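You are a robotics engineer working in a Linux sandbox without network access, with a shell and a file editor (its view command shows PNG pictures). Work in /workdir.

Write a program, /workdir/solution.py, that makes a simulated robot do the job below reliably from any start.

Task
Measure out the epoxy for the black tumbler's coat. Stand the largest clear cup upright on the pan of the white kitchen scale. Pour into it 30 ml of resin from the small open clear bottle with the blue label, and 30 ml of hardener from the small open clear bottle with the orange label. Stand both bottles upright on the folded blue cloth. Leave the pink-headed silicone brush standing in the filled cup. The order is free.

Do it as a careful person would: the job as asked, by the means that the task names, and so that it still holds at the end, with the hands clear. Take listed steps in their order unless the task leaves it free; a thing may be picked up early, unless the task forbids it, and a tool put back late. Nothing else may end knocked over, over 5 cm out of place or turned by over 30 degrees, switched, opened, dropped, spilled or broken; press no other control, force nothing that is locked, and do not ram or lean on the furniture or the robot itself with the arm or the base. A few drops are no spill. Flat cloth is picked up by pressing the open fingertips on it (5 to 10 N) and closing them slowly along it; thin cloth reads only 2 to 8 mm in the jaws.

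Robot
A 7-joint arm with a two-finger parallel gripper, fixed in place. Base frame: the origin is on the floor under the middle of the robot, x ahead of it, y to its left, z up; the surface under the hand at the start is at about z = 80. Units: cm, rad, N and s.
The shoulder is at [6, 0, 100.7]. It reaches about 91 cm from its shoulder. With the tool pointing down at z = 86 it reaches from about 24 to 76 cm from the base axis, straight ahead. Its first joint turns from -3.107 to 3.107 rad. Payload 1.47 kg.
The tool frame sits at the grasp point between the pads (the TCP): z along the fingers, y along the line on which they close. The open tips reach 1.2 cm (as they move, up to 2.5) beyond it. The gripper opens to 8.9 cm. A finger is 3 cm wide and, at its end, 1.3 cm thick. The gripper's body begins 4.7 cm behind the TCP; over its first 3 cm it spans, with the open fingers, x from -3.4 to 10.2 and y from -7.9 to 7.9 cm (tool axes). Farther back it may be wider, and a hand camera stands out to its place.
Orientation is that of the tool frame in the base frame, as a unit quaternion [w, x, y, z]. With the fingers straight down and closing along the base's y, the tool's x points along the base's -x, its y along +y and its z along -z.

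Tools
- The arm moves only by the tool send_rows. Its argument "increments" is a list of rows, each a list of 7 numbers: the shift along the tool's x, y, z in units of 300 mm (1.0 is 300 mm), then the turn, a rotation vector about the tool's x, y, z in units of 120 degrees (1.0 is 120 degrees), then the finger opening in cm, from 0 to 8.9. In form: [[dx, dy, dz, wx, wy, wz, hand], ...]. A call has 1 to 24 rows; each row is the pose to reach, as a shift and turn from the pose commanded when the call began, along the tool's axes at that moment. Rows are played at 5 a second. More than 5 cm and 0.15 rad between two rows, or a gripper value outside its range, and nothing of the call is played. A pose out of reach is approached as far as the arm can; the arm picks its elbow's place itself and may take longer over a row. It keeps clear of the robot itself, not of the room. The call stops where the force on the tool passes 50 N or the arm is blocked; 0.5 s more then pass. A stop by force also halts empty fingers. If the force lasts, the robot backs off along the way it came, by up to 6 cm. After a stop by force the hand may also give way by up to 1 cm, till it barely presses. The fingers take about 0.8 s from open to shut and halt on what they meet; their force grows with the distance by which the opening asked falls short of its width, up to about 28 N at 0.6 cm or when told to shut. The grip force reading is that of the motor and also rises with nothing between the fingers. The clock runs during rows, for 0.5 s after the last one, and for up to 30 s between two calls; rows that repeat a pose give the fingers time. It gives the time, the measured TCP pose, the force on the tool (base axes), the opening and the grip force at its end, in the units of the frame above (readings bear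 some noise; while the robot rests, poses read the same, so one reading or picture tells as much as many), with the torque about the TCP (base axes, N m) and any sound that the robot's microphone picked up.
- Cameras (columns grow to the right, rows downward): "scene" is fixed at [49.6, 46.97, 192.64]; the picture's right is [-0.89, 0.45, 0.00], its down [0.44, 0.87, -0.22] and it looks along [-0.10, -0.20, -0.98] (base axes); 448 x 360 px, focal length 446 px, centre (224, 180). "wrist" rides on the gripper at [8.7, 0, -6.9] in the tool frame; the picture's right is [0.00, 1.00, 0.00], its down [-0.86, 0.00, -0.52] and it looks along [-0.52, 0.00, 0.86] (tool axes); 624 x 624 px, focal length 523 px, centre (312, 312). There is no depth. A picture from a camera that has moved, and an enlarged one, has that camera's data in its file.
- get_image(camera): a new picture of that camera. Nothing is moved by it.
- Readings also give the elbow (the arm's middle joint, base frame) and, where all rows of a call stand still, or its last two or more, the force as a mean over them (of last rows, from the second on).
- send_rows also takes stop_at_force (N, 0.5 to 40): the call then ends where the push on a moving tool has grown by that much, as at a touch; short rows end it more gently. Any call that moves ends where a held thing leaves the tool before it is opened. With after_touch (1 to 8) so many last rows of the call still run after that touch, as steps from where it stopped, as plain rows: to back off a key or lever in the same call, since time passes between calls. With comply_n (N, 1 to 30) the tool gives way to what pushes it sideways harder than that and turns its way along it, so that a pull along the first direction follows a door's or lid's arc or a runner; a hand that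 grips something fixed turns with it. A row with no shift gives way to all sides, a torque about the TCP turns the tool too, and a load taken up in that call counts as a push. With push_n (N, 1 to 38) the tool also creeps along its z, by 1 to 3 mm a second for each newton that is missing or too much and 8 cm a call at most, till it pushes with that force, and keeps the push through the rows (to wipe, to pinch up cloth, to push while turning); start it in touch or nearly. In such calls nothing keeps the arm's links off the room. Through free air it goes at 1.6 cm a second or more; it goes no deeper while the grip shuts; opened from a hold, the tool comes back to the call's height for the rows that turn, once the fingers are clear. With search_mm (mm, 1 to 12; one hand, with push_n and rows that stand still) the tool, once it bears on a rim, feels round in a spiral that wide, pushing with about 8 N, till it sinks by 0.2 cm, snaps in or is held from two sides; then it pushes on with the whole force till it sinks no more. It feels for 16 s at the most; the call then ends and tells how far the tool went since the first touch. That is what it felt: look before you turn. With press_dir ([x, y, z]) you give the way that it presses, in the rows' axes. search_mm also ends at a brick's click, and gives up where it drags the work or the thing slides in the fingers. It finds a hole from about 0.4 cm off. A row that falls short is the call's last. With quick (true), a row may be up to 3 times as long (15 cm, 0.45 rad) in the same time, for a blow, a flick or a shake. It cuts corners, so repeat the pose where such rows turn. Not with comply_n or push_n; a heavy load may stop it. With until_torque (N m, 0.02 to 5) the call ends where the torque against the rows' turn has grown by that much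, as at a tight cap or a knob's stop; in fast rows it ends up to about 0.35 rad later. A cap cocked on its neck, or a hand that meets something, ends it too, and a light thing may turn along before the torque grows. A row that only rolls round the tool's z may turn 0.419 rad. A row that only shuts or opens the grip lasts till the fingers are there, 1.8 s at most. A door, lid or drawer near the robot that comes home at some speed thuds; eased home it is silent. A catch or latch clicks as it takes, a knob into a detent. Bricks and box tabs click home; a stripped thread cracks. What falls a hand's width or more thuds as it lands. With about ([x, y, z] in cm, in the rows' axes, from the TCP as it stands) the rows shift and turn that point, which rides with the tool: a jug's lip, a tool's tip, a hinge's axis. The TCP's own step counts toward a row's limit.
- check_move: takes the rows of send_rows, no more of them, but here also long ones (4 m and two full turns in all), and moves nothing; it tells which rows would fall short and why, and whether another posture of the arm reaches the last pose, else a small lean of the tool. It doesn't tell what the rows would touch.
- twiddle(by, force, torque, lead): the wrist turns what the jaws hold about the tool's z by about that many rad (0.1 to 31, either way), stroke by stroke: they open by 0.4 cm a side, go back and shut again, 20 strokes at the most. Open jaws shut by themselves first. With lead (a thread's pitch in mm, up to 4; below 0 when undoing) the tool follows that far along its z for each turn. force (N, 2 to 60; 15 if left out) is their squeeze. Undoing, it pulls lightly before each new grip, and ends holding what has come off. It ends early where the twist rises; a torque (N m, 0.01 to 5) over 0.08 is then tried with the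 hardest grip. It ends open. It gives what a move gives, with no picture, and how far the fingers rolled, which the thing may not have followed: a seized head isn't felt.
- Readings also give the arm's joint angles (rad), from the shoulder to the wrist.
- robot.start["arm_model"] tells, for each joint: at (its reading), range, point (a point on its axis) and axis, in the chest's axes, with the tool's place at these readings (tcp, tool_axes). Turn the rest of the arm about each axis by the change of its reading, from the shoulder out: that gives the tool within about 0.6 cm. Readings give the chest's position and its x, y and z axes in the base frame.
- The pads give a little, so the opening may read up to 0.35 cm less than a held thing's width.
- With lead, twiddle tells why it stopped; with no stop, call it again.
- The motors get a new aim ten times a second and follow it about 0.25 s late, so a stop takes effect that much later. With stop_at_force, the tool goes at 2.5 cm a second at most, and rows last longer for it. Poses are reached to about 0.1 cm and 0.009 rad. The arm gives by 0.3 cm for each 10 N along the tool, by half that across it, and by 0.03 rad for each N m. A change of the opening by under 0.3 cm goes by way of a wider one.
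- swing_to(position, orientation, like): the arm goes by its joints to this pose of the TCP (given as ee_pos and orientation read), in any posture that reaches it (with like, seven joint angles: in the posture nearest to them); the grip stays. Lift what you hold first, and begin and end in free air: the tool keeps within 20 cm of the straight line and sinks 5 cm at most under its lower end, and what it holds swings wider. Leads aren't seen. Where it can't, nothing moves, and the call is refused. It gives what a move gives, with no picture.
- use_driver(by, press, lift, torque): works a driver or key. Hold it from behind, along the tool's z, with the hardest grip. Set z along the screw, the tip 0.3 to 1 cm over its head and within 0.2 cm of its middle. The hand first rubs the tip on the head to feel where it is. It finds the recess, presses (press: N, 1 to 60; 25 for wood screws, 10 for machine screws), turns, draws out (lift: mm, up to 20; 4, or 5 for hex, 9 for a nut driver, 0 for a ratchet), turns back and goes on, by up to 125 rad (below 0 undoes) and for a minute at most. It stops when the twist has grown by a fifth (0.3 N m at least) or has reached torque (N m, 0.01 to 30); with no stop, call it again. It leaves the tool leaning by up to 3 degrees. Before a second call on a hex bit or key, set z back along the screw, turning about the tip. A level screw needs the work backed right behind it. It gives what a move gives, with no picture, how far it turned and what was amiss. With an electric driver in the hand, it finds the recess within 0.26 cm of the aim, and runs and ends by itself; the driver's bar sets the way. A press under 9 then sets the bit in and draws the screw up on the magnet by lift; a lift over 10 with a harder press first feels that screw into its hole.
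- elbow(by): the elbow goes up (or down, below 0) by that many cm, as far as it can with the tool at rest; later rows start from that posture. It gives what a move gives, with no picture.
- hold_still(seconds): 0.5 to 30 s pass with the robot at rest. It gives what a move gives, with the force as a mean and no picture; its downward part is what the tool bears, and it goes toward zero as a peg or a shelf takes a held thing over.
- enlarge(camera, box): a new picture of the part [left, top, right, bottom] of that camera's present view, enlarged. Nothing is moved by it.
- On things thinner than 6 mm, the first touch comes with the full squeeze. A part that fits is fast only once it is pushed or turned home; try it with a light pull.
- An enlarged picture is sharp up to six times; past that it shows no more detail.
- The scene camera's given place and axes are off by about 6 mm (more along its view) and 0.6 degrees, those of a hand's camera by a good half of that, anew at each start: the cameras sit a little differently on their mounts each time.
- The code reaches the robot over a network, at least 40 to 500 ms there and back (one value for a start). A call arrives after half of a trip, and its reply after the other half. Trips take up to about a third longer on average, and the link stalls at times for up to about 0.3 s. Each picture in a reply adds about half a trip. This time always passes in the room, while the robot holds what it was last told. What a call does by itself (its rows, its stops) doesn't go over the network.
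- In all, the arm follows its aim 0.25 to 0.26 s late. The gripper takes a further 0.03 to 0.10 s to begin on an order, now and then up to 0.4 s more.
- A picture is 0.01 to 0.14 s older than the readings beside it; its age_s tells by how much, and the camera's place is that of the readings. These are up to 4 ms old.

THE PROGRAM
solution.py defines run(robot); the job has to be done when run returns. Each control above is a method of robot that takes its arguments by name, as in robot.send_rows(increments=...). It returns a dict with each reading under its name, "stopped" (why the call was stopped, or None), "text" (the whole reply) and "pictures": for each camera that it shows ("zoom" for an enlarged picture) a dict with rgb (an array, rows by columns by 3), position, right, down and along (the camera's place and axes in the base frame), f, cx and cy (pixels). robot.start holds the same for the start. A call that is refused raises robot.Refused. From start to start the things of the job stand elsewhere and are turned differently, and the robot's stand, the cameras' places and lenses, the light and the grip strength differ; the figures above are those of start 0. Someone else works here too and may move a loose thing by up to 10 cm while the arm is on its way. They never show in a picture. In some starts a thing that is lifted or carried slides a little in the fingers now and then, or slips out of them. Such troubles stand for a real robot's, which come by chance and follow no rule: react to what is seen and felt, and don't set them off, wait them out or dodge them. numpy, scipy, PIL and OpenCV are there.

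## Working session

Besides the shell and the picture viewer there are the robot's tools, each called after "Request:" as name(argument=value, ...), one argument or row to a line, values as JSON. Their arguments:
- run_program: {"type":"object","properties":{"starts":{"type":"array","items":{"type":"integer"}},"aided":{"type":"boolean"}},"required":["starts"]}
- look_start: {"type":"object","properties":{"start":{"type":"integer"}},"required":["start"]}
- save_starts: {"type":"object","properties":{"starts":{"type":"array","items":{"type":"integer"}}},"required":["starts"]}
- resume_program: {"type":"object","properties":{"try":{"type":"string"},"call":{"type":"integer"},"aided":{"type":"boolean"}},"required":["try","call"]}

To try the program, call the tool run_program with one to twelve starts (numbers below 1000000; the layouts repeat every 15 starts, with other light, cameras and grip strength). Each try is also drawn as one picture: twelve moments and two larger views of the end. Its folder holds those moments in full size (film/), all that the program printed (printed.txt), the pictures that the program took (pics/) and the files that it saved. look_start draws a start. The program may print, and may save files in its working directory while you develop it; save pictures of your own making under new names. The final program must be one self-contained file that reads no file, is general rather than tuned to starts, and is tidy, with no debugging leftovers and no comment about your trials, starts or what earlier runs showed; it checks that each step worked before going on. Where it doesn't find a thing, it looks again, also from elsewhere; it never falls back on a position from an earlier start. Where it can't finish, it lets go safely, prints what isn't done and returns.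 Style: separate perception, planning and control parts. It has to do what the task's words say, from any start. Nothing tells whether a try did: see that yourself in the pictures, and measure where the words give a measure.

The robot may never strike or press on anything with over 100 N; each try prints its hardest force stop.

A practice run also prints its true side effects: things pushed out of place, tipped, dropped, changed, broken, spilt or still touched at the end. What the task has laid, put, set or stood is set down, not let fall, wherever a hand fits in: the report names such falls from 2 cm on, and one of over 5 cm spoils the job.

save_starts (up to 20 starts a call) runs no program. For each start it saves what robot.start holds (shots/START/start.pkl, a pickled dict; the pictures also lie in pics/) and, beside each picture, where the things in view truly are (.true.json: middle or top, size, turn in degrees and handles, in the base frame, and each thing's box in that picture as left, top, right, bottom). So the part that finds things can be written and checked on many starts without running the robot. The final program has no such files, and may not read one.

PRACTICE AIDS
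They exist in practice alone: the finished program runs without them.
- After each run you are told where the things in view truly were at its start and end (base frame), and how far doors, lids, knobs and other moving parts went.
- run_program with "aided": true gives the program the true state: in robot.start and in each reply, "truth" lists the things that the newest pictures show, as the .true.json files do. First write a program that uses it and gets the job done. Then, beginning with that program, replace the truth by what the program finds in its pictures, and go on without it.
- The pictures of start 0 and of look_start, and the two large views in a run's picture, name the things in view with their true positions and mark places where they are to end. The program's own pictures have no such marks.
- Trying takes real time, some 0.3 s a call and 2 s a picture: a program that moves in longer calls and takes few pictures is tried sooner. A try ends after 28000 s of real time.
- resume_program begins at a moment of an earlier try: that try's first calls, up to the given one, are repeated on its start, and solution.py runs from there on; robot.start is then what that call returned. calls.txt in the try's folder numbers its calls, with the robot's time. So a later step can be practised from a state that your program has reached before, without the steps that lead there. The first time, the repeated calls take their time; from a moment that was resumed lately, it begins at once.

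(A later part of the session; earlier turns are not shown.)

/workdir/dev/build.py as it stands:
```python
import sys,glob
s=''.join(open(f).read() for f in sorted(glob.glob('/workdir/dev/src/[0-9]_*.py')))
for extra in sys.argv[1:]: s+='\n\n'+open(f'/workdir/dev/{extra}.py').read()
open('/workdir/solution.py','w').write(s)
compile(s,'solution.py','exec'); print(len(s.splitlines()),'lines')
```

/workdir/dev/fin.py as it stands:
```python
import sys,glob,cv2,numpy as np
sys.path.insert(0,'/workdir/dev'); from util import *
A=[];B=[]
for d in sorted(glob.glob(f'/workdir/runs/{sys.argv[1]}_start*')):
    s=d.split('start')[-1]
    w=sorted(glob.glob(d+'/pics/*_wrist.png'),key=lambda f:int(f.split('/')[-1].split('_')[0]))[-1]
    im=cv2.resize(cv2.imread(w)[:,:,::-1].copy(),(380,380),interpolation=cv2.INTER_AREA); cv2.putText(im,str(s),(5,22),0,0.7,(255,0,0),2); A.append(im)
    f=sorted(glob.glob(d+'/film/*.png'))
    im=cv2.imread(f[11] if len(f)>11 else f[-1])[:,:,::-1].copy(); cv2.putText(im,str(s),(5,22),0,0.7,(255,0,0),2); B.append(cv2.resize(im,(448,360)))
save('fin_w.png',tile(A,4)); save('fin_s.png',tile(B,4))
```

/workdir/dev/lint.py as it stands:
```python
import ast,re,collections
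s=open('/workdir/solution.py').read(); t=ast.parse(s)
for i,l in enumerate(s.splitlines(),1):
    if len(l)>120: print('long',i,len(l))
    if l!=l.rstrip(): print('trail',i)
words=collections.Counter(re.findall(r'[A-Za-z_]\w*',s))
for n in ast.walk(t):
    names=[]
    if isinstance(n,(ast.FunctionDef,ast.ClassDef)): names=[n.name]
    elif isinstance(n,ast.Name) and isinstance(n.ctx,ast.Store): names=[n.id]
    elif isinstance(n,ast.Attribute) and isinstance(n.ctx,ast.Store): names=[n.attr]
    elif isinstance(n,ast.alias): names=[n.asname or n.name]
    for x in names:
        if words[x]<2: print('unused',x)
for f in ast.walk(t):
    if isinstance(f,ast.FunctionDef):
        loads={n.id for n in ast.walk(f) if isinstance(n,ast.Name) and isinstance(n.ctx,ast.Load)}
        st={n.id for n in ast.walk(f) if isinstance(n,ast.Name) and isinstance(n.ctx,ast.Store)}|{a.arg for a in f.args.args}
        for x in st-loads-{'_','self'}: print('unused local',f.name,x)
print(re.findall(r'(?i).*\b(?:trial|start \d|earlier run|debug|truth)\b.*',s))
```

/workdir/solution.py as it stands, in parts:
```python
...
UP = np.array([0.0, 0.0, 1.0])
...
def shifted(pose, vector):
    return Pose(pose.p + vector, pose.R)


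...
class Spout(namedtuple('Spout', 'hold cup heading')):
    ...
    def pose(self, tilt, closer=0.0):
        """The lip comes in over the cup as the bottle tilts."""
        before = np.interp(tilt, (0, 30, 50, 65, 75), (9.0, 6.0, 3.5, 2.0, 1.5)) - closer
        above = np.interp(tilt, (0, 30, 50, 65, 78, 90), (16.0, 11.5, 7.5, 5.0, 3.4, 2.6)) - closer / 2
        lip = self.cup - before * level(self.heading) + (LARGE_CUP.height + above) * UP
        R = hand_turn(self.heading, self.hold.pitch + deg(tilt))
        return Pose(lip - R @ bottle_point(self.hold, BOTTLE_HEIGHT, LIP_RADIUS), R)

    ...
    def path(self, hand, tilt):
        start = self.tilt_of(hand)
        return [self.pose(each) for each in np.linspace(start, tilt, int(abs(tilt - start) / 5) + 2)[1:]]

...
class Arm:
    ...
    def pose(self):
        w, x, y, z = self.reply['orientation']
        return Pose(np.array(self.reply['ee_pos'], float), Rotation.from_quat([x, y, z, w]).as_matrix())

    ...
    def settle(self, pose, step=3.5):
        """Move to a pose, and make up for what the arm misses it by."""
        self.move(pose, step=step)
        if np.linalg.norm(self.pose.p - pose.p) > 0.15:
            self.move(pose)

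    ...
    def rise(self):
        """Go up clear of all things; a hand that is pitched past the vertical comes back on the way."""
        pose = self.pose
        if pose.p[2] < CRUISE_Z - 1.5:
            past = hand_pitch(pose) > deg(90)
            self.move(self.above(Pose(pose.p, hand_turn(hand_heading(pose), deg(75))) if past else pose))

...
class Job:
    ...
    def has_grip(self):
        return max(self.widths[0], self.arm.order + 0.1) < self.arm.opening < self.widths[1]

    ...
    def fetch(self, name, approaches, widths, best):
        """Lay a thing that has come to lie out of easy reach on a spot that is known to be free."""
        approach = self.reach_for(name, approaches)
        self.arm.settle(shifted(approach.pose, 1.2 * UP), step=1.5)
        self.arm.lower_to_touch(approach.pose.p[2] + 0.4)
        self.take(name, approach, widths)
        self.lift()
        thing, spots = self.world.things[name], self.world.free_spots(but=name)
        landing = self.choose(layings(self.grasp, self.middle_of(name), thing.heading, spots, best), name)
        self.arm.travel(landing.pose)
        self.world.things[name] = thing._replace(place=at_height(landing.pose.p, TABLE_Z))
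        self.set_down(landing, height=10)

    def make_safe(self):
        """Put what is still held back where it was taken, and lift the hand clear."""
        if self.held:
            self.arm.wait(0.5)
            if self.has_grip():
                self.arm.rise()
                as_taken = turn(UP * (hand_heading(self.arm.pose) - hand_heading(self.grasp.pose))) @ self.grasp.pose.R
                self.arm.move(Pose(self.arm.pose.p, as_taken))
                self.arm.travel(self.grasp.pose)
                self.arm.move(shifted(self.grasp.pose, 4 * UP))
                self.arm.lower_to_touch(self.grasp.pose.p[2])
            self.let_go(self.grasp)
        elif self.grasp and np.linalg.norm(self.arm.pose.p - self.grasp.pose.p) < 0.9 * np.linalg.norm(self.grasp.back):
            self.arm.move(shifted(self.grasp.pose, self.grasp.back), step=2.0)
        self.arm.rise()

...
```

```bash
cd /workdir; python3 - <<'E'
import sys; sys.path.insert(0,'dev'); from ed import *
sub(J,"self.arm.settle(shifted(approach.pose, 1.2 * UP), step=1.5)","self.arm.settle(shifted(approach.pose, 2.5 * UP), step=1.5)",2)
sub(J,'''            if self.has_grip():
                self.arm.rise()''','''            if self.has_grip() and np.linalg.norm(self.arm.pose.p - self.grasp.pose.p) > 0.6:
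                self.arm.rise()''')
E
python3 dev/build.py; python3 dev/lint.py; cp solution.py dev/final_c.py; rm -rf dev/src_c; cp -r dev/src dev/src_c; md5sum solution.py
```

```text
1614 lines
[]
28d4f3bb14e84d47a805f9a9421cb8a0  solution.py
```

Request:
run_program(
  starts=[600,601,602,603,604,605,606,607,608,609,610,611],
)

```text
start 600: the program ran to its end; ended at 414 s after 253 calls; force stops 0; side effects: none; picture: runs/056_start600/film.png
truly, at the start (base frame, cm): large mixing cup middle [67.7, 19.2, 84.5], turned -126.0 degrees; kitchen scale pan top [50.0, 35.9, 81.8], turned -45.0 degrees; fast resin bottle middle [27.8, 40.7, 86.9], turned -146.0 degrees; folded cleaning cloth middle [21.0, 57.5, 81.0], turned -122.0 degrees; fast hardener bottle middle [64.3, 29.4, 86.9], turned -47.0 degrees; silicone brush middle [67.7, 2.7, 80.5], turned -45.0 degrees; big cup top [67.7, 19.2, 80.4], turned -126.0 degrees
truly, at the end (base frame, cm): large mixing cup middle [50.1, 35.8, 86.3], turned -105.0 degrees; kitchen scale pan top [50.0, 35.9, 81.8], turned -45.0 degrees; fast resin bottle middle [17.6, 59.6, 88.9], turned -130.0 degrees; folded cleaning cloth middle [21.0, 57.5, 81.0], turned -122.0 degrees; fast hardener bottle middle [21.9, 52.8, 88.9], turned -1.0 degrees; silicone brush middle [50.7, 33.9, 88.9], turned 13.0 degrees; big cup top [50.1, 35.8, 82.2], turned -105.0 degrees; kitchen scale middle [48.8, 34.7, 80.9], turned -45.0 degrees; kitchen scale tare button middle [46.6, 24.7, 81.9], slid to -0.0 (shut 0.0, open 0.2); mixing cup middle [45.6, 62.6, 83.3], turned -48.0 degrees; turner switch middle [63.3, 63.9, 94.1], turned to -12.0 degrees (shut -12.0, open 12.0); drive socket middle [66.9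, 60.4, 89.6], turned to 0.0 degrees (shut 0.0, open 360.0); cup turner middle [71.8, 55.4, 86.9], turned -45.0 degrees; turner arm middle [78.1, 49.2, 89.6], turned 135.0 degrees; mixing cup middle [40.3, 69.3, 83.3], turned -63.0 degrees
truly, parts that move: kitchen scale tare button slides from 0 (shut) to 2 (open) mm: -0 at the start, -0 to -0 on the way, -0 at the end; turner switch turns from -12 (shut) to 12 (open) degrees: -12 at the start, -12 to -12 on the way, -12 at the end; drive socket turns from 0 (shut) to 360 (open) degrees: 0 at the start, 0 to 0 on the way, 0 at the end
Poured: 32 g of resin, 30 g of hardener
Done.

start 601: the program ran to its end; ended at 442 s after 252 calls; force stops 0; side effects: none; picture: runs/056_start601/film.png
truly, at the start (base frame, cm): large mixing cup middle [70.4, 16.4, 84.5], turned -97.0 degrees; kitchen scale pan top [46.5, 32.4, 81.8], turned -45.0 degrees; fast resin bottle middle [28.5, 35.9, 86.9], turned -128.0 degrees; folded cleaning cloth middle [18.0, 56.1, 81.0], turned -158.0 degrees; fast hardener bottle middle [56.5, 12.3, 86.9], turned -133.0 degrees; silicone brush middle [64.1, -0.8, 80.5], turned -45.0 degrees; big cup top [70.4, 16.4, 80.4], turned -97.0 degrees; kitchen scale tare button middle [43.1, 21.2, 81.9], slid to -0.0 (shut 0.0, open 0.2); kitchen scale middle [45.2, 31.1, 80.9], turned -45.0 degrees
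truly, at the end (base frame, cm): large mixing cup middle [46.4, 32.7, 86.3], turned -69.0 degrees; kitchen scale pan top [46.5, 32.4, 81.8], turned -45.0 degrees; fast resin bottle middle [13.6, 57.9, 88.9], turned -104.0 degrees; folded cleaning cloth middle [18.0, 56.1, 81.0], turned -158.0 degrees; fast hardener bottle middle [22.6, 54.2, 88.9], turned -72.0 degrees; silicone brush middle [47.1, 30.7, 89.0], turned 11.0 degrees; big cup top [46.4, 32.7, 82.2], turned -69.0 degrees; kitchen scale middle [45.2, 31.1, 80.9], turned -45.0 degrees; kitchen scale tare button middle [43.1, 21.2, 81.9], slid to -0.0 (shut 0.0, open 0.2); mixing cup middle [42.0, 59.1, 83.3], turned -48.0 degrees; turner switch middle [59.8, 60.4, 94.1], turned to -12.0 degrees (shut -12.0, open 12.0); drive socket middle [63.4, 56.8, 89.6], turned to 0.0 degrees (shut 0.0, open 360.0); cup turner middle [68.3, 51.9, 86.9], turned -45.0 degrees; turner arm middle [74.6, 45.6, 89.6], turned 135.0 degrees; mixing cup middle [36.7, 65.8, 83.3], turned -63.0 degrees
truly, parts that move: kitchen scale tare button slides from 0 (shut) to 2 (open) mm: -0 at the start, -0 to -0 on the way, -0 at the end; turner switch turns from -12 (shut) to 12 (open) degrees: -12 at the start, -12 to -12 on the way, -12 at the end; drive socket turns from 0 (shut) to 360 (open) degrees: 0 at the start, 0 to 0 on the way, 0 at the end
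Poured: 31 g of resin, 31 g of hardener
Done.

start 602: the program ran to its end; ended at 391 s after 258 calls; force stops 0; side effects: none; picture: runs/056_start602/film.png
truly, at the start (base frame, cm): large mixing cup middle [59.6, 10.4, 84.5], turned -139.0 degrees; kitchen scale pan top [46.5, 32.4, 81.8], turned -45.0 degrees; fast resin bottle middle [36.5, 48.2, 86.9], turned 18.0 degrees; folded cleaning cloth middle [16.6, 55.1, 81.0], turned 65.0 degrees; fast hardener bottle middle [51.8, 16.2, 86.9], turned 154.0 degrees; silicone brush middle [64.1, -0.8, 80.5], turned -45.0 degrees; big cup top [59.6, 10.4, 80.4], turned -139.0 degrees
truly, at the end (base frame, cm): large mixing cup middle [46.9, 32.3, 86.3], turned -113.0 degrees; kitchen scale pan top [46.5, 32.4, 81.8], turned -45.0 degrees; fast resin bottle middle [13.3, 56.7, 88.9], turned 46.0 degrees; folded cleaning cloth middle [16.6, 55.1, 81.0], turned 65.0 degrees; fast hardener bottle middle [18.4, 50.4, 88.9], turned -153.0 degrees; silicone brush middle [47.4, 30.4, 88.9], turned 11.0 degrees; big cup top [46.9, 32.3, 82.2], turned -113.0 degrees; kitchen scale middle [45.3, 31.1, 80.9], turned -45.0 degrees; kitchen scale tare button middle [43.1, 21.1, 81.9], slid to -0.0 (shut 0.0, open 0.2); mixing cup middle [42.1, 59.0, 83.3], turned -49.0 degrees; turner switch middle [59.8, 60.4, 94.1], turned to -12.0 degrees (shut -12.0, open 12.0); drive socket middle [63.4, 56.8, 89.6], turned to 0.0 degrees (shut 0.0, open 360.0); cup turner middle [68.3, 51.8, 86.9], turned -45.0 degrees; turner arm middle [74.6, 45.6, 89.6], turned 135.0 degrees; mixing cup middle [36.8, 65.8, 83.3], turned -63.0 degrees
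truly, parts that move: turner switch turns from -12 (shut) to 12 (open) degrees: -12 at the start, -12 to -12 on the way, -12 at the end; drive socket turns from 0 (shut) to 360 (open) degrees: 0 at the start, 0 to 0 on the way, 0 at the end; kitchen scale tare button slides from 0 (shut) to 2 (open) mm: -0 at the start, -0 to -0 on the way, -0 at the end
Poured: 32 g of resin, 30 g of hardener
Done.

start 603: the program ran to its end; ended at 470 s after 260 calls; force stops 0; side effects: none; picture: runs/056_start603/film.png
truly, at the start (base frame, cm): large mixing cup middle [55.4, 24.0, 84.5], turned -67.0 degrees; kitchen scale pan top [46.5, 39.5, 81.8], turned -45.0 degrees; fast resin bottle middle [39.1, 52.4, 86.9], turned 12.0 degrees; folded cleaning cloth middle [18.9, 59.0, 81.0], turned -170.0 degrees; fast hardener bottle middle [60.3, 11.8, 86.9], turned 82.0 degrees; silicone brush middle [64.1, 6.2, 80.5], turned -45.0 degrees; big cup top [55.4, 24.0, 80.4], turned -67.0 degrees; kitchen scale tare button middle [43.1, 28.2, 81.9], slid to -0.0 (shut 0.0, open 0.2)
truly, at the end (base frame, cm): large mixing cup middle [46.4, 39.4, 86.3], turned -49.0 degrees; kitchen scale pan top [46.5, 39.5, 81.8], turned -45.0 degrees; fast resin bottle middle [15.0, 61.9, 88.9], turned 41.0 degrees; folded cleaning cloth middle [18.9, 59.0, 81.0], turned -170.0 degrees; fast hardener bottle middle [22.8, 56.2, 88.9], turned 138.0 degrees; silicone brush middle [47.3, 37.4, 89.1], turned 17.0 degrees; big cup top [46.4, 39.4, 82.2], turned -49.0 degrees; kitchen scale tare button middle [43.1, 28.2, 81.9], slid to -0.0 (shut 0.0, open 0.2); kitchen scale middle [45.3, 38.2, 80.9], turned -45.0 degrees; mixing cup middle [42.1, 66.1, 83.3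], turned -49.0 degrees; turner switch middle [59.8, 67.4, 94.1], turned to -12.0 degrees (shut -12.0, open 12.0); drive socket middle [63.4, 63.9, 89.6], turned to 0.0 degrees (shut 0.0, open 360.0); cup turner middle [68.3, 58.9, 86.9], turned -45.0 degrees; turner arm middle [74.6, 52.7, 89.6], turned 135.0 degrees; mixing cup middle [36.8, 72.8, 83.3], turned -63.0 degrees
truly, parts that move: kitchen scale tare button slides from 0 (shut) to 2 (open) mm: -0 at the start, -0 to -0 on the way, -0 at the end; turner switch turns from -12 (shut) to 12 (open) degrees: -12 at the start, -12 to -12 on the way, -12 at the end; drive socket turns from 0 (shut) to 360 (open) degrees: 0 at the start, 0 to 0 on the way, 0 at the end
Poured: 32 g of resin, 30 g of hardener
Done.

start 604: the program ran to its end; ended at 417 s after 256 calls; force stops 0; side effects: none; picture: runs/056_start604/film.png
truly, at the start (base frame, cm): large mixing cup middle [80.3, 16.7, 84.5], turned 25.0 degrees; kitchen scale pan top [46.5, 39.5, 81.8], turned -45.0 degrees; fast resin bottle middle [30.5, 47.9, 86.9], turned 94.0 degrees; folded cleaning cloth middle [18.1, 61.5, 81.0], turned 142.0 degrees; fast hardener bottle middle [58.6, 25.8, 86.9], turned -71.0 degrees; silicone brush middle [64.1, 6.2, 80.5], turned -45.0 degrees; big cup top [80.3, 16.7, 80.4], turned 25.0 degrees; kitchen scale tare button middle [43.1, 28.2, 81.9], slid to -0.0 (shut 0.0, open 0.2); kitchen scale middle [45.2, 38.2, 80.9], turned -45.0 degrees
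truly, at the end (base frame, cm): large mixing cup middle [46.7, 39.5, 86.3], turned 57.0 degrees; kitchen scale pan top [46.5, 39.5, 81.8], turned -45.0 degrees; fast resin bottle middle [13.2, 60.9, 88.9], turned 114.0 degrees; folded cleaning cloth middle [18.1, 61.5, 81.0], turned 142.0 degrees; fast hardener bottle middle [18.6, 56.8, 88.9], turned -4.0 degrees; silicone brush middle [47.2, 37.4, 88.9], turned 20.0 degrees; big cup top [46.7, 39.5, 82.2], turned 57.0 degrees; kitchen scale tare button middle [43.1, 28.2, 81.9], slid to -0.0 (shut 0.0, open 0.2); kitchen scale middle [45.2, 38.2, 80.9], turned -45.0 degrees; turner switch middle [59.8, 67.4, 94.1], turned to -12.0 degrees (shut -12.0, open 12.0); mixing cup middle [42.0, 66.1, 83.3], turned -48.0 degrees; drive socket middle [63.4, 63.9, 89.6], turned to 0.0 degrees (shut 0.0, open 360.0); cup turner middle [68.3, 58.9, 86.9], turned -45.0 degrees; turner arm middle [74.6, 52.7, 89.6], turned 135.0 degrees; mixing cup middle [36.7, 72.8, 83.3], turned -63.0 degrees
truly, parts that move: kitchen scale tare button slides from 0 (shut) to 2 (open) mm: -0 at the start, -0 to -0 on the way, -0 at the end; turner switch turns from -12 (shut) to 12 (open) degrees: -12 at the start, -12 to -12 on the way, -12 at the end; drive socket turns from 0 (shut) to 360 (open) degrees: 0 at the start, 0 to 0 on the way, 0 at the end
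Poured: 31 g of resin, 30 g of hardener
Done.

start 605: the program ran to its end; ended at 858 s after 402 calls; force stops 0; side effects: spreader on the floor; picture: runs/056_start605/film.png
truly, at the start (base frame, cm): large mixing cup middle [73.8, -5.3, 84.5], turned 6.0 degrees; kitchen scale pan top [43.0, 28.9, 81.8], turned -45.0 degrees; fast resin bottle middle [27.3, 39.3, 86.9], turned -116.0 degrees; folded cleaning cloth middle [14.0, 50.8, 81.0], turned 45.0 degrees; fast hardener bottle middle [55.2, 8.4, 86.9], turned 54.0 degrees; silicone brush middle [60.6, -4.4, 80.5], turned -45.0 degrees; big cup top [73.8, -5.3, 80.4], turned 6.0 degrees; kitchen scale tare button middle [39.5, 17.6, 81.9], slid to -0.0 (shut 0.0, open 0.2); kitchen scale middle [41.7, 27.6, 80.9], turned -45.0 degrees
truly, at the end (base frame, cm): large mixing cup middle [43.1, 28.8, 86.3], turned 52.0 degrees; kitchen scale pan top [43.0, 28.9, 81.8], turned -45.0 degrees; fast resin bottle middle [9.0, 50.5, 88.9], turned -98.0 degrees; folded cleaning cloth middle [14.0, 50.8, 81.0], turned 45.0 degrees; fast hardener bottle middle [14.2, 45.7, 88.9], turned 118.0 degrees; silicone brush middle [38.1, -30.2, 0.6], turned -3.0 degrees; big cup top [43.1, 28.8, 82.2], turned 52.0 degrees; kitchen scale tare button middle [39.5, 17.6, 81.9], slid to -0.0 (shut 0.0, open 0.2); kitchen scale middle [41.7, 27.6, 80.9], turned -45.0 degrees; mixing cup middle [38.5, 55.5, 83.3], turned -48.0 degrees; turner switch middle [56.2, 56.8, 94.1], turned to -12.0 degrees (shut -12.0, open 12.0); drive socket middle [59.9, 53.3, 89.6], turned to 0.0 degrees (shut 0.0, open 360.0); cup turner middle [64.7, 48.3, 86.9], turned -45.0 degrees; turner arm middle [71.0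, 42.1, 89.6], turned 135.0 degrees; mixing cup middle [33.2, 62.2, 83.3], turned -63.0 degrees
truly, parts that move: kitchen scale tare button slides from 0 (shut) to 2 (open) mm: -0 at the start, -0 to -0 on the way, -0 at the end; turner switch turns from -12 (shut) to 12 (open) degrees: -12 at the start, -12 to -12 on the way, -12 at the end; drive socket turns from 0 (shut) to 360 (open) degrees: 0 at the start, 0 to 0 on the way, 0 at the end
Setback: the cup has been moved
Setback: stopped in row 10: the held thing left the tool; the commanded pose is now the measured one
Setback: the brush is not to be seen
Setback: the brush is not to be seen
Poured: 31 g of resin, 30 g of hardener
Not done: stand the brush in the cup

start 606: the program ran to its end; ended at 465 s after 270 calls; force stops 0; side effects: none; picture: runs/056_start606/film.png
truly, at the start (base frame, cm): large mixing cup middle [60.3, 16.1, 84.5], turned -69.0 degrees; kitchen scale pan top [43.0, 28.9, 81.8], turned -45.0 degrees; fast resin bottle middle [22.0, 35.5, 86.9], turned 171.0 degrees; folded cleaning cloth middle [11.2, 50.0, 81.0], turned -42.0 degrees; fast hardener bottle middle [72.1, 7.2, 86.9], turned -75.0 degrees; silicone brush middle [60.6, -4.4, 80.5], turned -45.0 degrees; big cup top [60.3, 16.1, 80.4], turned -69.0 degrees; kitchen scale tare button middle [39.5, 17.6, 81.9], slid to -0.0 (shut 0.0, open 0.2); kitchen scale middle [41.7, 27.6, 80.9], turned -45.0 degrees
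truly, at the end (base frame, cm): large mixing cup middle [43.0, 29.3, 86.3], turned -45.0 degrees; kitchen scale pan top [43.0, 28.9, 81.8], turned -45.0 degrees; fast resin bottle middle [11.0, 54.7, 88.9], turned -161.0 degrees; folded cleaning cloth middle [11.2, 50.0, 81.0], turned -42.0 degrees; fast hardener bottle middle [16.1, 50.3, 88.9], turned 4.0 degrees; silicone brush middle [43.5, 27.4, 88.9], turned 18.0 degrees; big cup top [43.0, 29.3, 82.2], turned -45.0 degrees; kitchen scale middle [41.7, 27.6, 80.9], turned -45.0 degrees; kitchen scale tare button middle [39.5, 17.6, 81.9], slid to -0.0 (shut 0.0, open 0.2); mixing cup middle [38.5, 55.5, 83.3], turned -48.0 degrees; turner switch middle [56.2, 56.8, 94.1], turned to -12.0 degrees (shut -12.0, open 12.0); drive socket middle [59.9, 53.3, 89.6], turned to 0.0 degrees (shut 0.0, open 360.0); cup turner middle [64.7, 48.3, 86.9], turned -45.0 degrees; turner arm middle [71.0, 42.1, 89.6], turned 135.0 degrees; mixing cup middle [33.2, 62.2, 83.3], turned -63.0 degrees
truly, parts that move: kitchen scale tare button slides from 0 (shut) to 2 (open) mm: -0 at the start, -0 to -0 on the way, -0 at the end; turner switch turns from -12 (shut) to 12 (open) degrees: -12 at the start, -12 to -12 on the way, -12 at the end; drive socket turns from 0 (shut) to 360 (open) degrees: 0 at the start, 0 to 0 on the way, 0 at the end
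Poured: 31 g of resin, 30 g of hardener
Done.

start 607: the program ran to its end; ended at 396 s after 251 calls; force stops 0; side effects: none; picture: runs/056_start607/film.png
truly, at the start (base frame, cm): large mixing cup middle [60.1, 21.8, 84.5], turned 99.0 degrees; kitchen scale pan top [43.0, 35.9, 81.8], turned -45.0 degrees; fast resin bottle middle [21.8, 42.8, 86.9], turned -21.0 degrees; folded cleaning cloth middle [16.2, 58.7, 81.0], turned -45.0 degrees; fast hardener bottle middle [70.7, 10.9, 86.9], turned -28.0 degrees; silicone brush middle [60.6, 2.7, 80.5], turned -45.0 degrees; big cup top [60.1, 21.8, 80.4], turned 99.0 degrees; kitchen scale tare button middle [39.5, 24.7, 81.9], slid to -0.0 (shut 0.0, open 0.2)
truly, at the end (base frame, cm): large mixing cup middle [43.1, 36.0, 86.3], turned 119.0 degrees; kitchen scale pan top [43.0, 35.9, 81.8], turned -45.0 degrees; fast resin bottle middle [11.5, 58.6, 88.9], turned -6.0 degrees; folded cleaning cloth middle [16.2, 58.7, 81.0], turned -45.0 degrees; fast hardener bottle middle [16.4, 54.1, 88.9], turned 42.0 degrees; silicone brush middle [43.8, 34.1, 89.0], turned 13.0 degrees; big cup top [43.1, 36.0, 82.2], turned 119.0 degrees; kitchen scale tare button middle [39.5, 24.7, 81.9], slid to -0.0 (shut 0.0, open 0.2); kitchen scale middle [41.7, 34.7, 80.9], turned -45.0 degrees; mixing cup middle [38.5, 62.6, 83.3], turned -48.0 degrees; turner switch middle [56.2, 63.9, 94.1], turned to -12.0 degrees (shut -12.0, open 12.0); drive socket middle [59.9, 60.4, 89.6], turned to 0.0 degrees (shut 0.0, open 360.0); cup turner middle [64.7, 55.4, 86.9], turned -45.0 degrees; turner arm middle [71.0, 49.2, 89.6], turned 135.0 degrees; mixing cup middle [33.2, 69.3, 83.3],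 turned -63.0 degrees
truly, parts that move: kitchen scale tare button slides from 0 (shut) to 2 (open) mm: -0 at the start, -0 to -0 on the way, -0 at the end; turner switch turns from -12 (shut) to 12 (open) degrees: -12 at the start, -12 to -12 on the way, -12 at the end; drive socket turns from 0 (shut) to 360 (open) degrees: 0 at the start, 0 to 0 on the way, 0 at the end
Poured: 32 g of resin, 30 g of hardener
Done.

start 608: the program ran to its end; ended at 456 s after 298 calls; force stops 0; side effects: none; picture: runs/056_start608/film.png
truly, at the start (base frame, cm): large mixing cup middle [75.8, 17.7, 84.5], turned 151.0 degrees; kitchen scale pan top [46.5, 39.5, 81.8], turned -45.0 degrees; fast resin bottle middle [40.6, 54.8, 86.9], turned 115.0 degrees; folded cleaning cloth middle [20.6, 59.3, 81.0], turned 115.0 degrees; fast hardener bottle middle [48.8, 20.0, 86.9], turned -36.0 degrees; silicone brush middle [64.1, 6.2, 80.5], turned -45.0 degrees; big cup top [75.8, 17.7, 80.4], turned 151.0 degrees; kitchen scale tare button middle [43.1, 28.2, 81.9], slid to -0.0 (shut 0.0, open 0.2); kitchen scale middle [45.2, 38.2, 80.9], turned -45.0 degrees
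truly, at the end (base frame, cm): large mixing cup middle [46.8, 39.3, 86.3], turned 178.0 degrees; kitchen scale pan top [46.5, 39.5, 81.8], turned -45.0 degrees; fast resin bottle middle [16.0, 60.6, 88.9], turned 137.0 degrees; folded cleaning cloth middle [20.6, 59.3, 81.0], turned 115.0 degrees; fast hardener bottle middle [25.3, 57.5, 88.9], turned 12.0 degrees; silicone brush middle [47.7, 37.4, 89.0], turned 17.0 degrees; big cup top [46.8, 39.3, 82.2], turned 178.0 degrees; kitchen scale tare button middle [43.1, 28.2, 81.9], slid to -0.0 (shut 0.0, open 0.2); kitchen scale middle [45.2, 38.2, 80.9], turned -45.0 degrees; turner switch middle [59.8, 67.4, 94.1], turned to -12.0 degrees (shut -12.0, open 12.0); mixing cup middle [42.0, 66.1, 83.3], turned -48.0 degrees; drive socket middle [63.4, 63.9, 89.6], turned to 0.0 degrees (shut 0.0, open 360.0); cup turner middle [68.3, 58.9, 86.9], turned -45.0 degrees; turner arm middle [74.6, 52.7, 89.6], turned 135.0 degrees; mixing cup middle [36.7, 72.8, 83.3], turned -63.0 degrees
truly, parts that move: kitchen scale tare button slides from 0 (shut) to 2 (open) mm: -0 at the start, -0 to -0 on the way, -0 at the end; turner switch turns from -12 (shut) to 12 (open) degrees: -12 at the start, -12 to -12 on the way, -12 at the end; drive socket turns from 0 (shut) to 360 (open) degrees: 0 at the start, 0 to 0 on the way, 0 at the end
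Setback: the cup is not where it was
Poured: 31 g of resin, 30 g of hardener
Done.

start 609: the program ran to its end; ended at 432 s after 267 calls; force stops 0; side effects: none; picture: runs/056_start609/film.png
truly, at the start (base frame, cm): large mixing cup middle [72.0, 24.6, 84.5], turned 41.0 degrees; kitchen scale pan top [50.0, 35.9, 81.8], turned -45.0 degrees; fast resin bottle middle [37.6, 43.7, 86.9], turned -15.0 degrees; folded cleaning cloth middle [18.1, 56.4, 81.0], turned 48.0 degrees; fast hardener bottle middle [62.2, 27.5, 86.9], turned 57.0 degrees; silicone brush middle [67.7, 2.7, 80.5], turned -45.0 degrees; big cup top [72.0, 24.6, 80.4], turned 41.0 degrees; kitchen scale tare button middle [46.6, 24.7, 81.9], slid to -0.0 (shut 0.0, open 0.2); kitchen scale middle [48.8, 34.7, 80.9], turned -45.0 degrees
truly, at the end (base frame, cm): large mixing cup middle [50.2, 35.9, 86.3], turned 41.0 degrees; kitchen scale pan top [50.0, 35.9, 81.8], turned -45.0 degrees; fast resin bottle middle [13.4, 56.4, 88.9], turned 13.0 degrees; folded cleaning cloth middle [18.1, 56.4, 81.0], turned 48.0 degrees; fast hardener bottle middle [18.2, 51.6, 88.9], turned 108.0 degrees; silicone brush middle [50.6, 33.8, 89.0], turned 11.0 degrees; big cup top [50.2, 35.9, 82.2], turned 41.0 degrees; kitchen scale middle [48.8, 34.7, 80.9], turned -45.0 degrees; kitchen scale tare button middle [46.6, 24.7, 81.9], slid to -0.0 (shut 0.0, open 0.2); mixing cup middle [45.6, 62.6, 83.3], turned -48.0 degrees; turner switch middle [63.3, 63.9, 94.1], turned to -12.0 degrees (shut -12.0, open 12.0); drive socket middle [66.9, 60.4, 89.6], turned to 0.0 degrees (shut 0.0, open 360.0); cup turner middle [71.8, 55.4, 86.9], turned -45.0 degrees; turner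 arm middle [78.1, 49.2, 89.6], turned 135.0 degrees; mixing cup middle [40.3, 69.3, 83.3], turned -63.0 degrees
truly, parts that move: kitchen scale tare button slides from 0 (shut) to 2 (open) mm: -0 at the start, -0 to -0 on the way, -0 at the end; turner switch turns from -12 (shut) to 12 (open) degrees: -12 at the start, -12 to -12 on the way, -12 at the end; drive socket turns from 0 (shut) to 360 (open) degrees: 0 at the start, 0 to 0 on the way, 0 at the end
Poured: 31 g of resin, 31 g of hardener
Done.

start 610: the program ran to its end; ended at 598 s after 359 calls; force stops 0; side effects: none; picture: runs/056_start610/film.png
truly, at the start (base frame, cm): large mixing cup middle [64.3, 22.5, 84.5], turned 78.0 degrees; kitchen scale pan top [43.0, 35.9, 81.8], turned -45.0 degrees; fast resin bottle middle [34.0, 47.9, 86.9], turned -18.0 degrees; folded cleaning cloth middle [17.4, 56.2, 81.0], turned 145.0 degrees; fast hardener bottle middle [53.6, 11.5, 86.9], turned 131.0 degrees; silicone brush middle [60.6, 2.7, 80.5], turned -45.0 degrees; kitchen scale tare button middle [39.5, 24.7, 81.9], slid to -0.0 (shut 0.0, open 0.2)
truly, at the end (base frame, cm): large mixing cup middle [43.0, 37.1, 86.3], turned 121.0 degrees; kitchen scale pan top [43.0, 35.9, 81.8], turned -45.0 degrees; fast resin bottle middle [12.8, 55.5, 88.9], turned 13.0 degrees; folded cleaning cloth middle [17.4, 56.2, 81.0], turned 145.0 degrees; fast hardener bottle middle [18.2, 51.3, 88.9], turned -156.0 degrees; silicone brush middle [43.7, 35.3, 88.9], turned 42.0 degrees; big cup top [43.0, 37.1, 82.2], turned 121.0 degrees; kitchen scale middle [41.7, 34.7, 80.9], turned -45.0 degrees; kitchen scale tare button middle [39.5, 24.7, 81.9], slid to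 -0.0 (shut 0.0, open 0.2); mixing cup middle [38.5, 62.6, 83.3], turned -48.0 degrees; turner switch middle [56.2, 63.9, 94.1], turned to -12.0 degrees (shut -12.0, open 12.0); drive socket middle [59.9, 60.4, 89.6], turned to 0.0 degrees (shut 0.0, open 360.0); cup turner middle [64.7, 55.4, 86.9], turned -45.0 degrees; turner arm middle [71.0, 49.2, 89.6], turned 135.0 degrees; mixing cup middle [33.2, 69.3, 83.3], turned -63.0 degrees
truly, parts that move: kitchen scale tare button slides from 0 (shut) to 2 (open) mm: -0 at the start, -0 to -0 on the way, -0 at the end; turner switch turns from -12 (shut) to 12 (open) degrees: -12 at the start, -12 to -12 on the way, -12 at the end; drive socket turns from 0 (shut) to 360 (open) degrees: 0 at the start, 0 to 0 on the way, 0 at the end
Setback: stopped in row 10: the held thing left the tool; the commanded pose is now the measured one
Setback: the brush does not jut out over an edge
Setback: the cup is not where it was
Poured: 32 g of resin, 30 g of hardener
Done.

start 611: the program ran to its end; ended at 387 s after 252 calls; force stops 0; side effects: none; picture: runs/056_start611/film.png
truly, at the start (base frame, cm): large mixing cup middle [62.8, 33.5, 84.5], turned -160.0 degrees; kitchen scale pan top [46.5, 39.5, 81.8], turned -45.0 degrees; fast resin bottle middle [23.7, 43.8, 86.9], turned 38.0 degrees; folded cleaning cloth middle [20.9, 63.1, 81.0], turned -147.0 degrees; fast hardener bottle middle [58.4, 19.5, 86.9], turned -36.0 degrees; silicone brush middle [64.1, 6.2, 80.5], turned -45.0 degrees; big cup top [62.8, 33.5, 80.4], turned -160.0 degrees; kitchen scale tare button middle [43.1, 28.2, 81.9], slid to -0.0 (shut 0.0, open 0.2); kitchen scale middle [45.2, 38.2, 80.9],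 turned -45.0 degrees
truly, at the end (base frame, cm): large mixing cup middle [46.6, 39.5, 86.3], turned -146.0 degrees; kitchen scale pan top [46.5, 39.5, 81.8], turned -45.0 degrees; fast resin bottle middle [16.3, 64.1, 88.9], turned 51.0 degrees; folded cleaning cloth middle [20.9, 63.1, 81.0], turned -147.0 degrees; fast hardener bottle middle [25.6, 62.1, 88.9], turned 26.0 degrees; silicone brush middle [47.3, 37.4, 89.0], turned 17.0 degrees; big cup top [46.6, 39.5, 82.2], turned -146.0 degrees; kitchen scale tare button middle [43.1, 28.2, 81.9], slid to -0.0 (shut 0.0, open 0.2); kitchen scale middle [45.2, 38.2, 80.9], turned -45.0 degrees; mixing cup middle [42.0, 66.1, 83.3], turned -48.0 degrees; turner switch middle [59.8, 67.4, 94.1], turned to -12.0 degrees (shut -12.0, open 12.0); drive socket middle [63.4, 63.9, 89.6], turned to 0.0 degrees (shut 0.0, open 360.0); cup turner middle [68.3, 58.9, 86.9], turned -45.0 degrees; turner arm middle [74.6, 52.7, 89.6], turned 135.0 degrees; mixing cup middle [36.7, 72.8, 83.3], turned -63.0 degrees
truly, parts that move: kitchen scale tare button slides from 0 (shut) to 2 (open) mm: -0 at the start, -0 to -0 on the way, -0 at the end; turner switch turns from -12 (shut) to 12 (open) degrees: -12 at the start, -12 to -12 on the way, -12 at the end; drive socket turns from 0 (shut) to 360 (open) degrees: 0 at the start, 0 to 0 on the way, 0 at the end
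Poured: 31 g of resin, 30 g of hardener
Done.
```

```bash
cd /workdir && md5sum solution.py dev/final_c.py && ls runs | tail -20 && python3 dev/fin.py 056; ls view | head -50
```

```text
28d4f3bb14e84d47a805f9a9421cb8a0  solution.py
28d4f3bb14e84d47a805f9a9421cb8a0  dev/final_c.py
053_start0
053_start11
053_start16
053_start4
053_start6
053_start9
054_start4
055_start4
056_start600
056_start601
056_start602
056_start603
056_start604
056_start605
056_start606
056_start607
056_start608
056_start609
056_start610
056_start611
a.png
bp.png
edge.png
ev.png
fin_s.png
fin_w.png
l77.png
lay.png
m.png
p306.png
pv.png
pv1.png
pv2.png
pv3.png
scenes0.png
scenes1.png
w.png
```

View /workdir/view/fin_w.png

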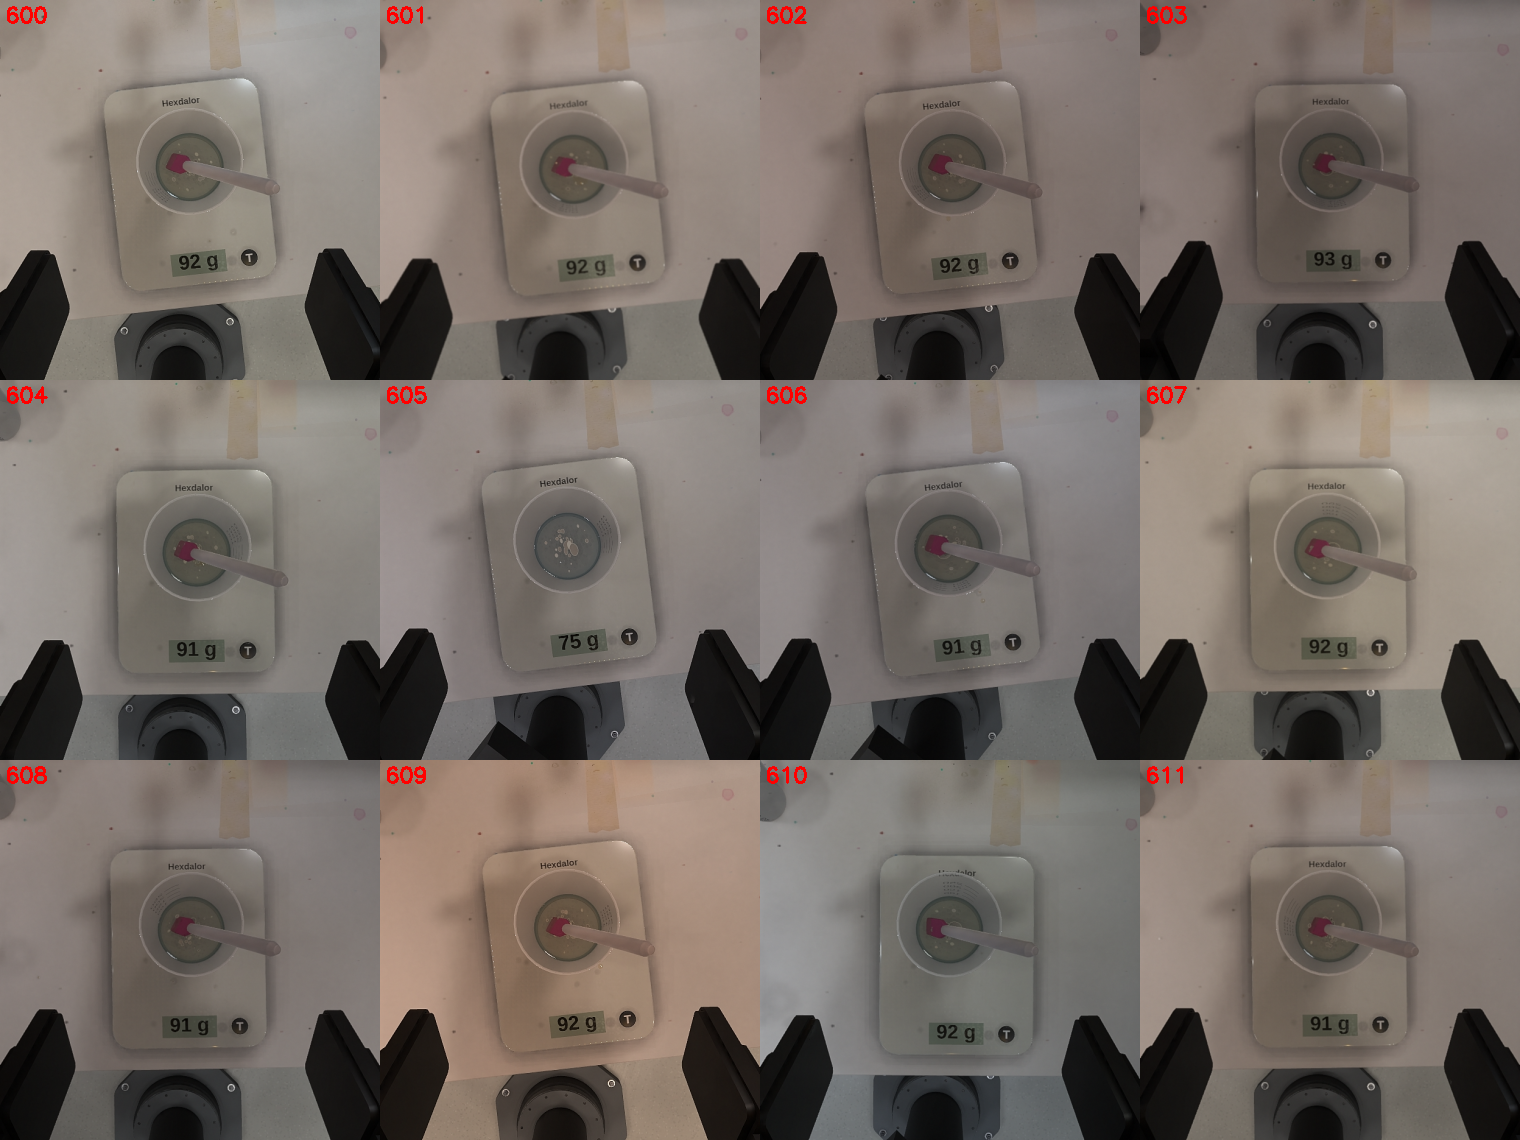

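View /workdir/view/fin_s.png

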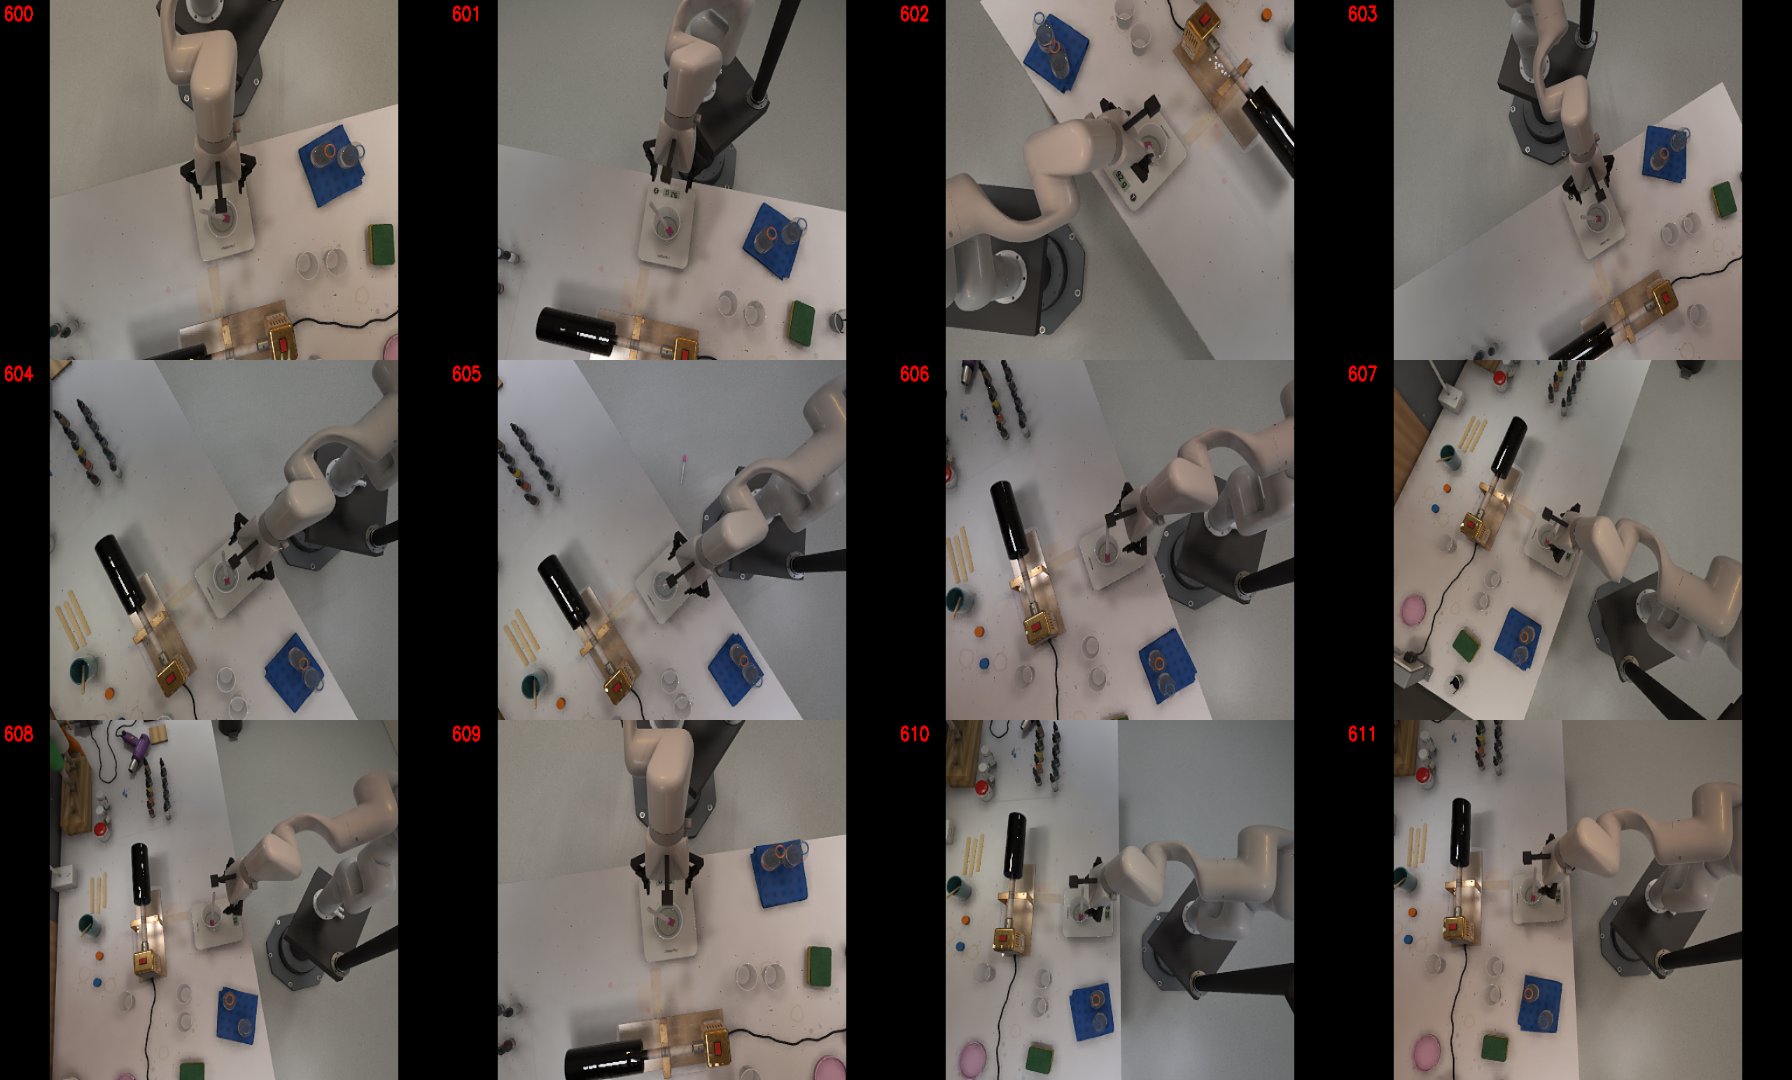

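```bash
cd /workdir && ls runs/056_start605 runs/056_start605/film; cat runs/056_start605/printed.txt; tail -60 runs/056_start605/calls.txt | cut -c1-220
```

```text
runs/056_start605:
calls.txt
film
film.png
pics
printed.txt
solution.py

runs/056_start605/film:
00_0s.png
01_40s.png
02_63s.png
03_103s.png
04_153s.png
05_218s.png
06_277s.png
07_386s.png
08_511s.png
09_680s.png
10_758s.png
11_858s.png
Setback: the cup has been moved
Setback: stopped in row 10: the held thing left the tool; the commanded pose is now the measured one
Setback: the brush is not to be seen
Setback: the brush is not to be seen
Poured: 31 g of resin, 30 g of hardener
Not done: stand the brush in the cup
328 697.0 s swing_to
329 698.4 s elbow
330 698.9 s get_image
331 704.8 s swing_to
332 705.3 s get_image
333 710.6 s swing_to
334 711.0 s get_image
335 715.9 s swing_to
336 716.4 s get_image
337 722.5 s swing_to
338 723.0 s get_image
339 727.6 s swing_to
340 728.0 s get_image
341 737.4 s swing_to
342 737.9 s get_image
343 743.1 s swing_to
344 743.5 s get_image
345 747.7 s swing_to
346 748.1 s get_image
347 752.6 s swing_to
348 753.0 s get_image
349 758.2 s swing_to
350 758.7 s get_image
351 763.9 s swing_to
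352 764.3 s get_image
353 769.5 s swing_to
354 769.9 s get_image
355 775.0 s swing_to
356 775.4 s get_image
357 780.1 s swing_to
358 780.6 s get_image
359 785.3 s swing_to
360 785.8 s get_image
361 791.6 s swing_to
362 792.1 s get_image
363 799.0 s swing_to
364 800.4 s elbow
365 800.8 s get_image
366 805.3 s swing_to
367 805.8 s get_image
368 810.4 s swing_to
369 812.0 s elbow
370 812.4 s get_image
371 818.2 s swing_to
372 819.6 s elbow
373 820.0 s get_image
374 826.4 s send_rows
375 826.9 s get_image
376 830.9 s send_rows
377 831.3 s get_image
378 834.5 s get_image
379 839.5 s swing_to
380 841.2 s elbow
381 841.6 s get_image
382 846.3 s swing_to
383 848.1 s elbow
384 848.5 s get_image
385 853.9 s send_rows
386 854.4 s get_image
387 857.4 s get_image
```

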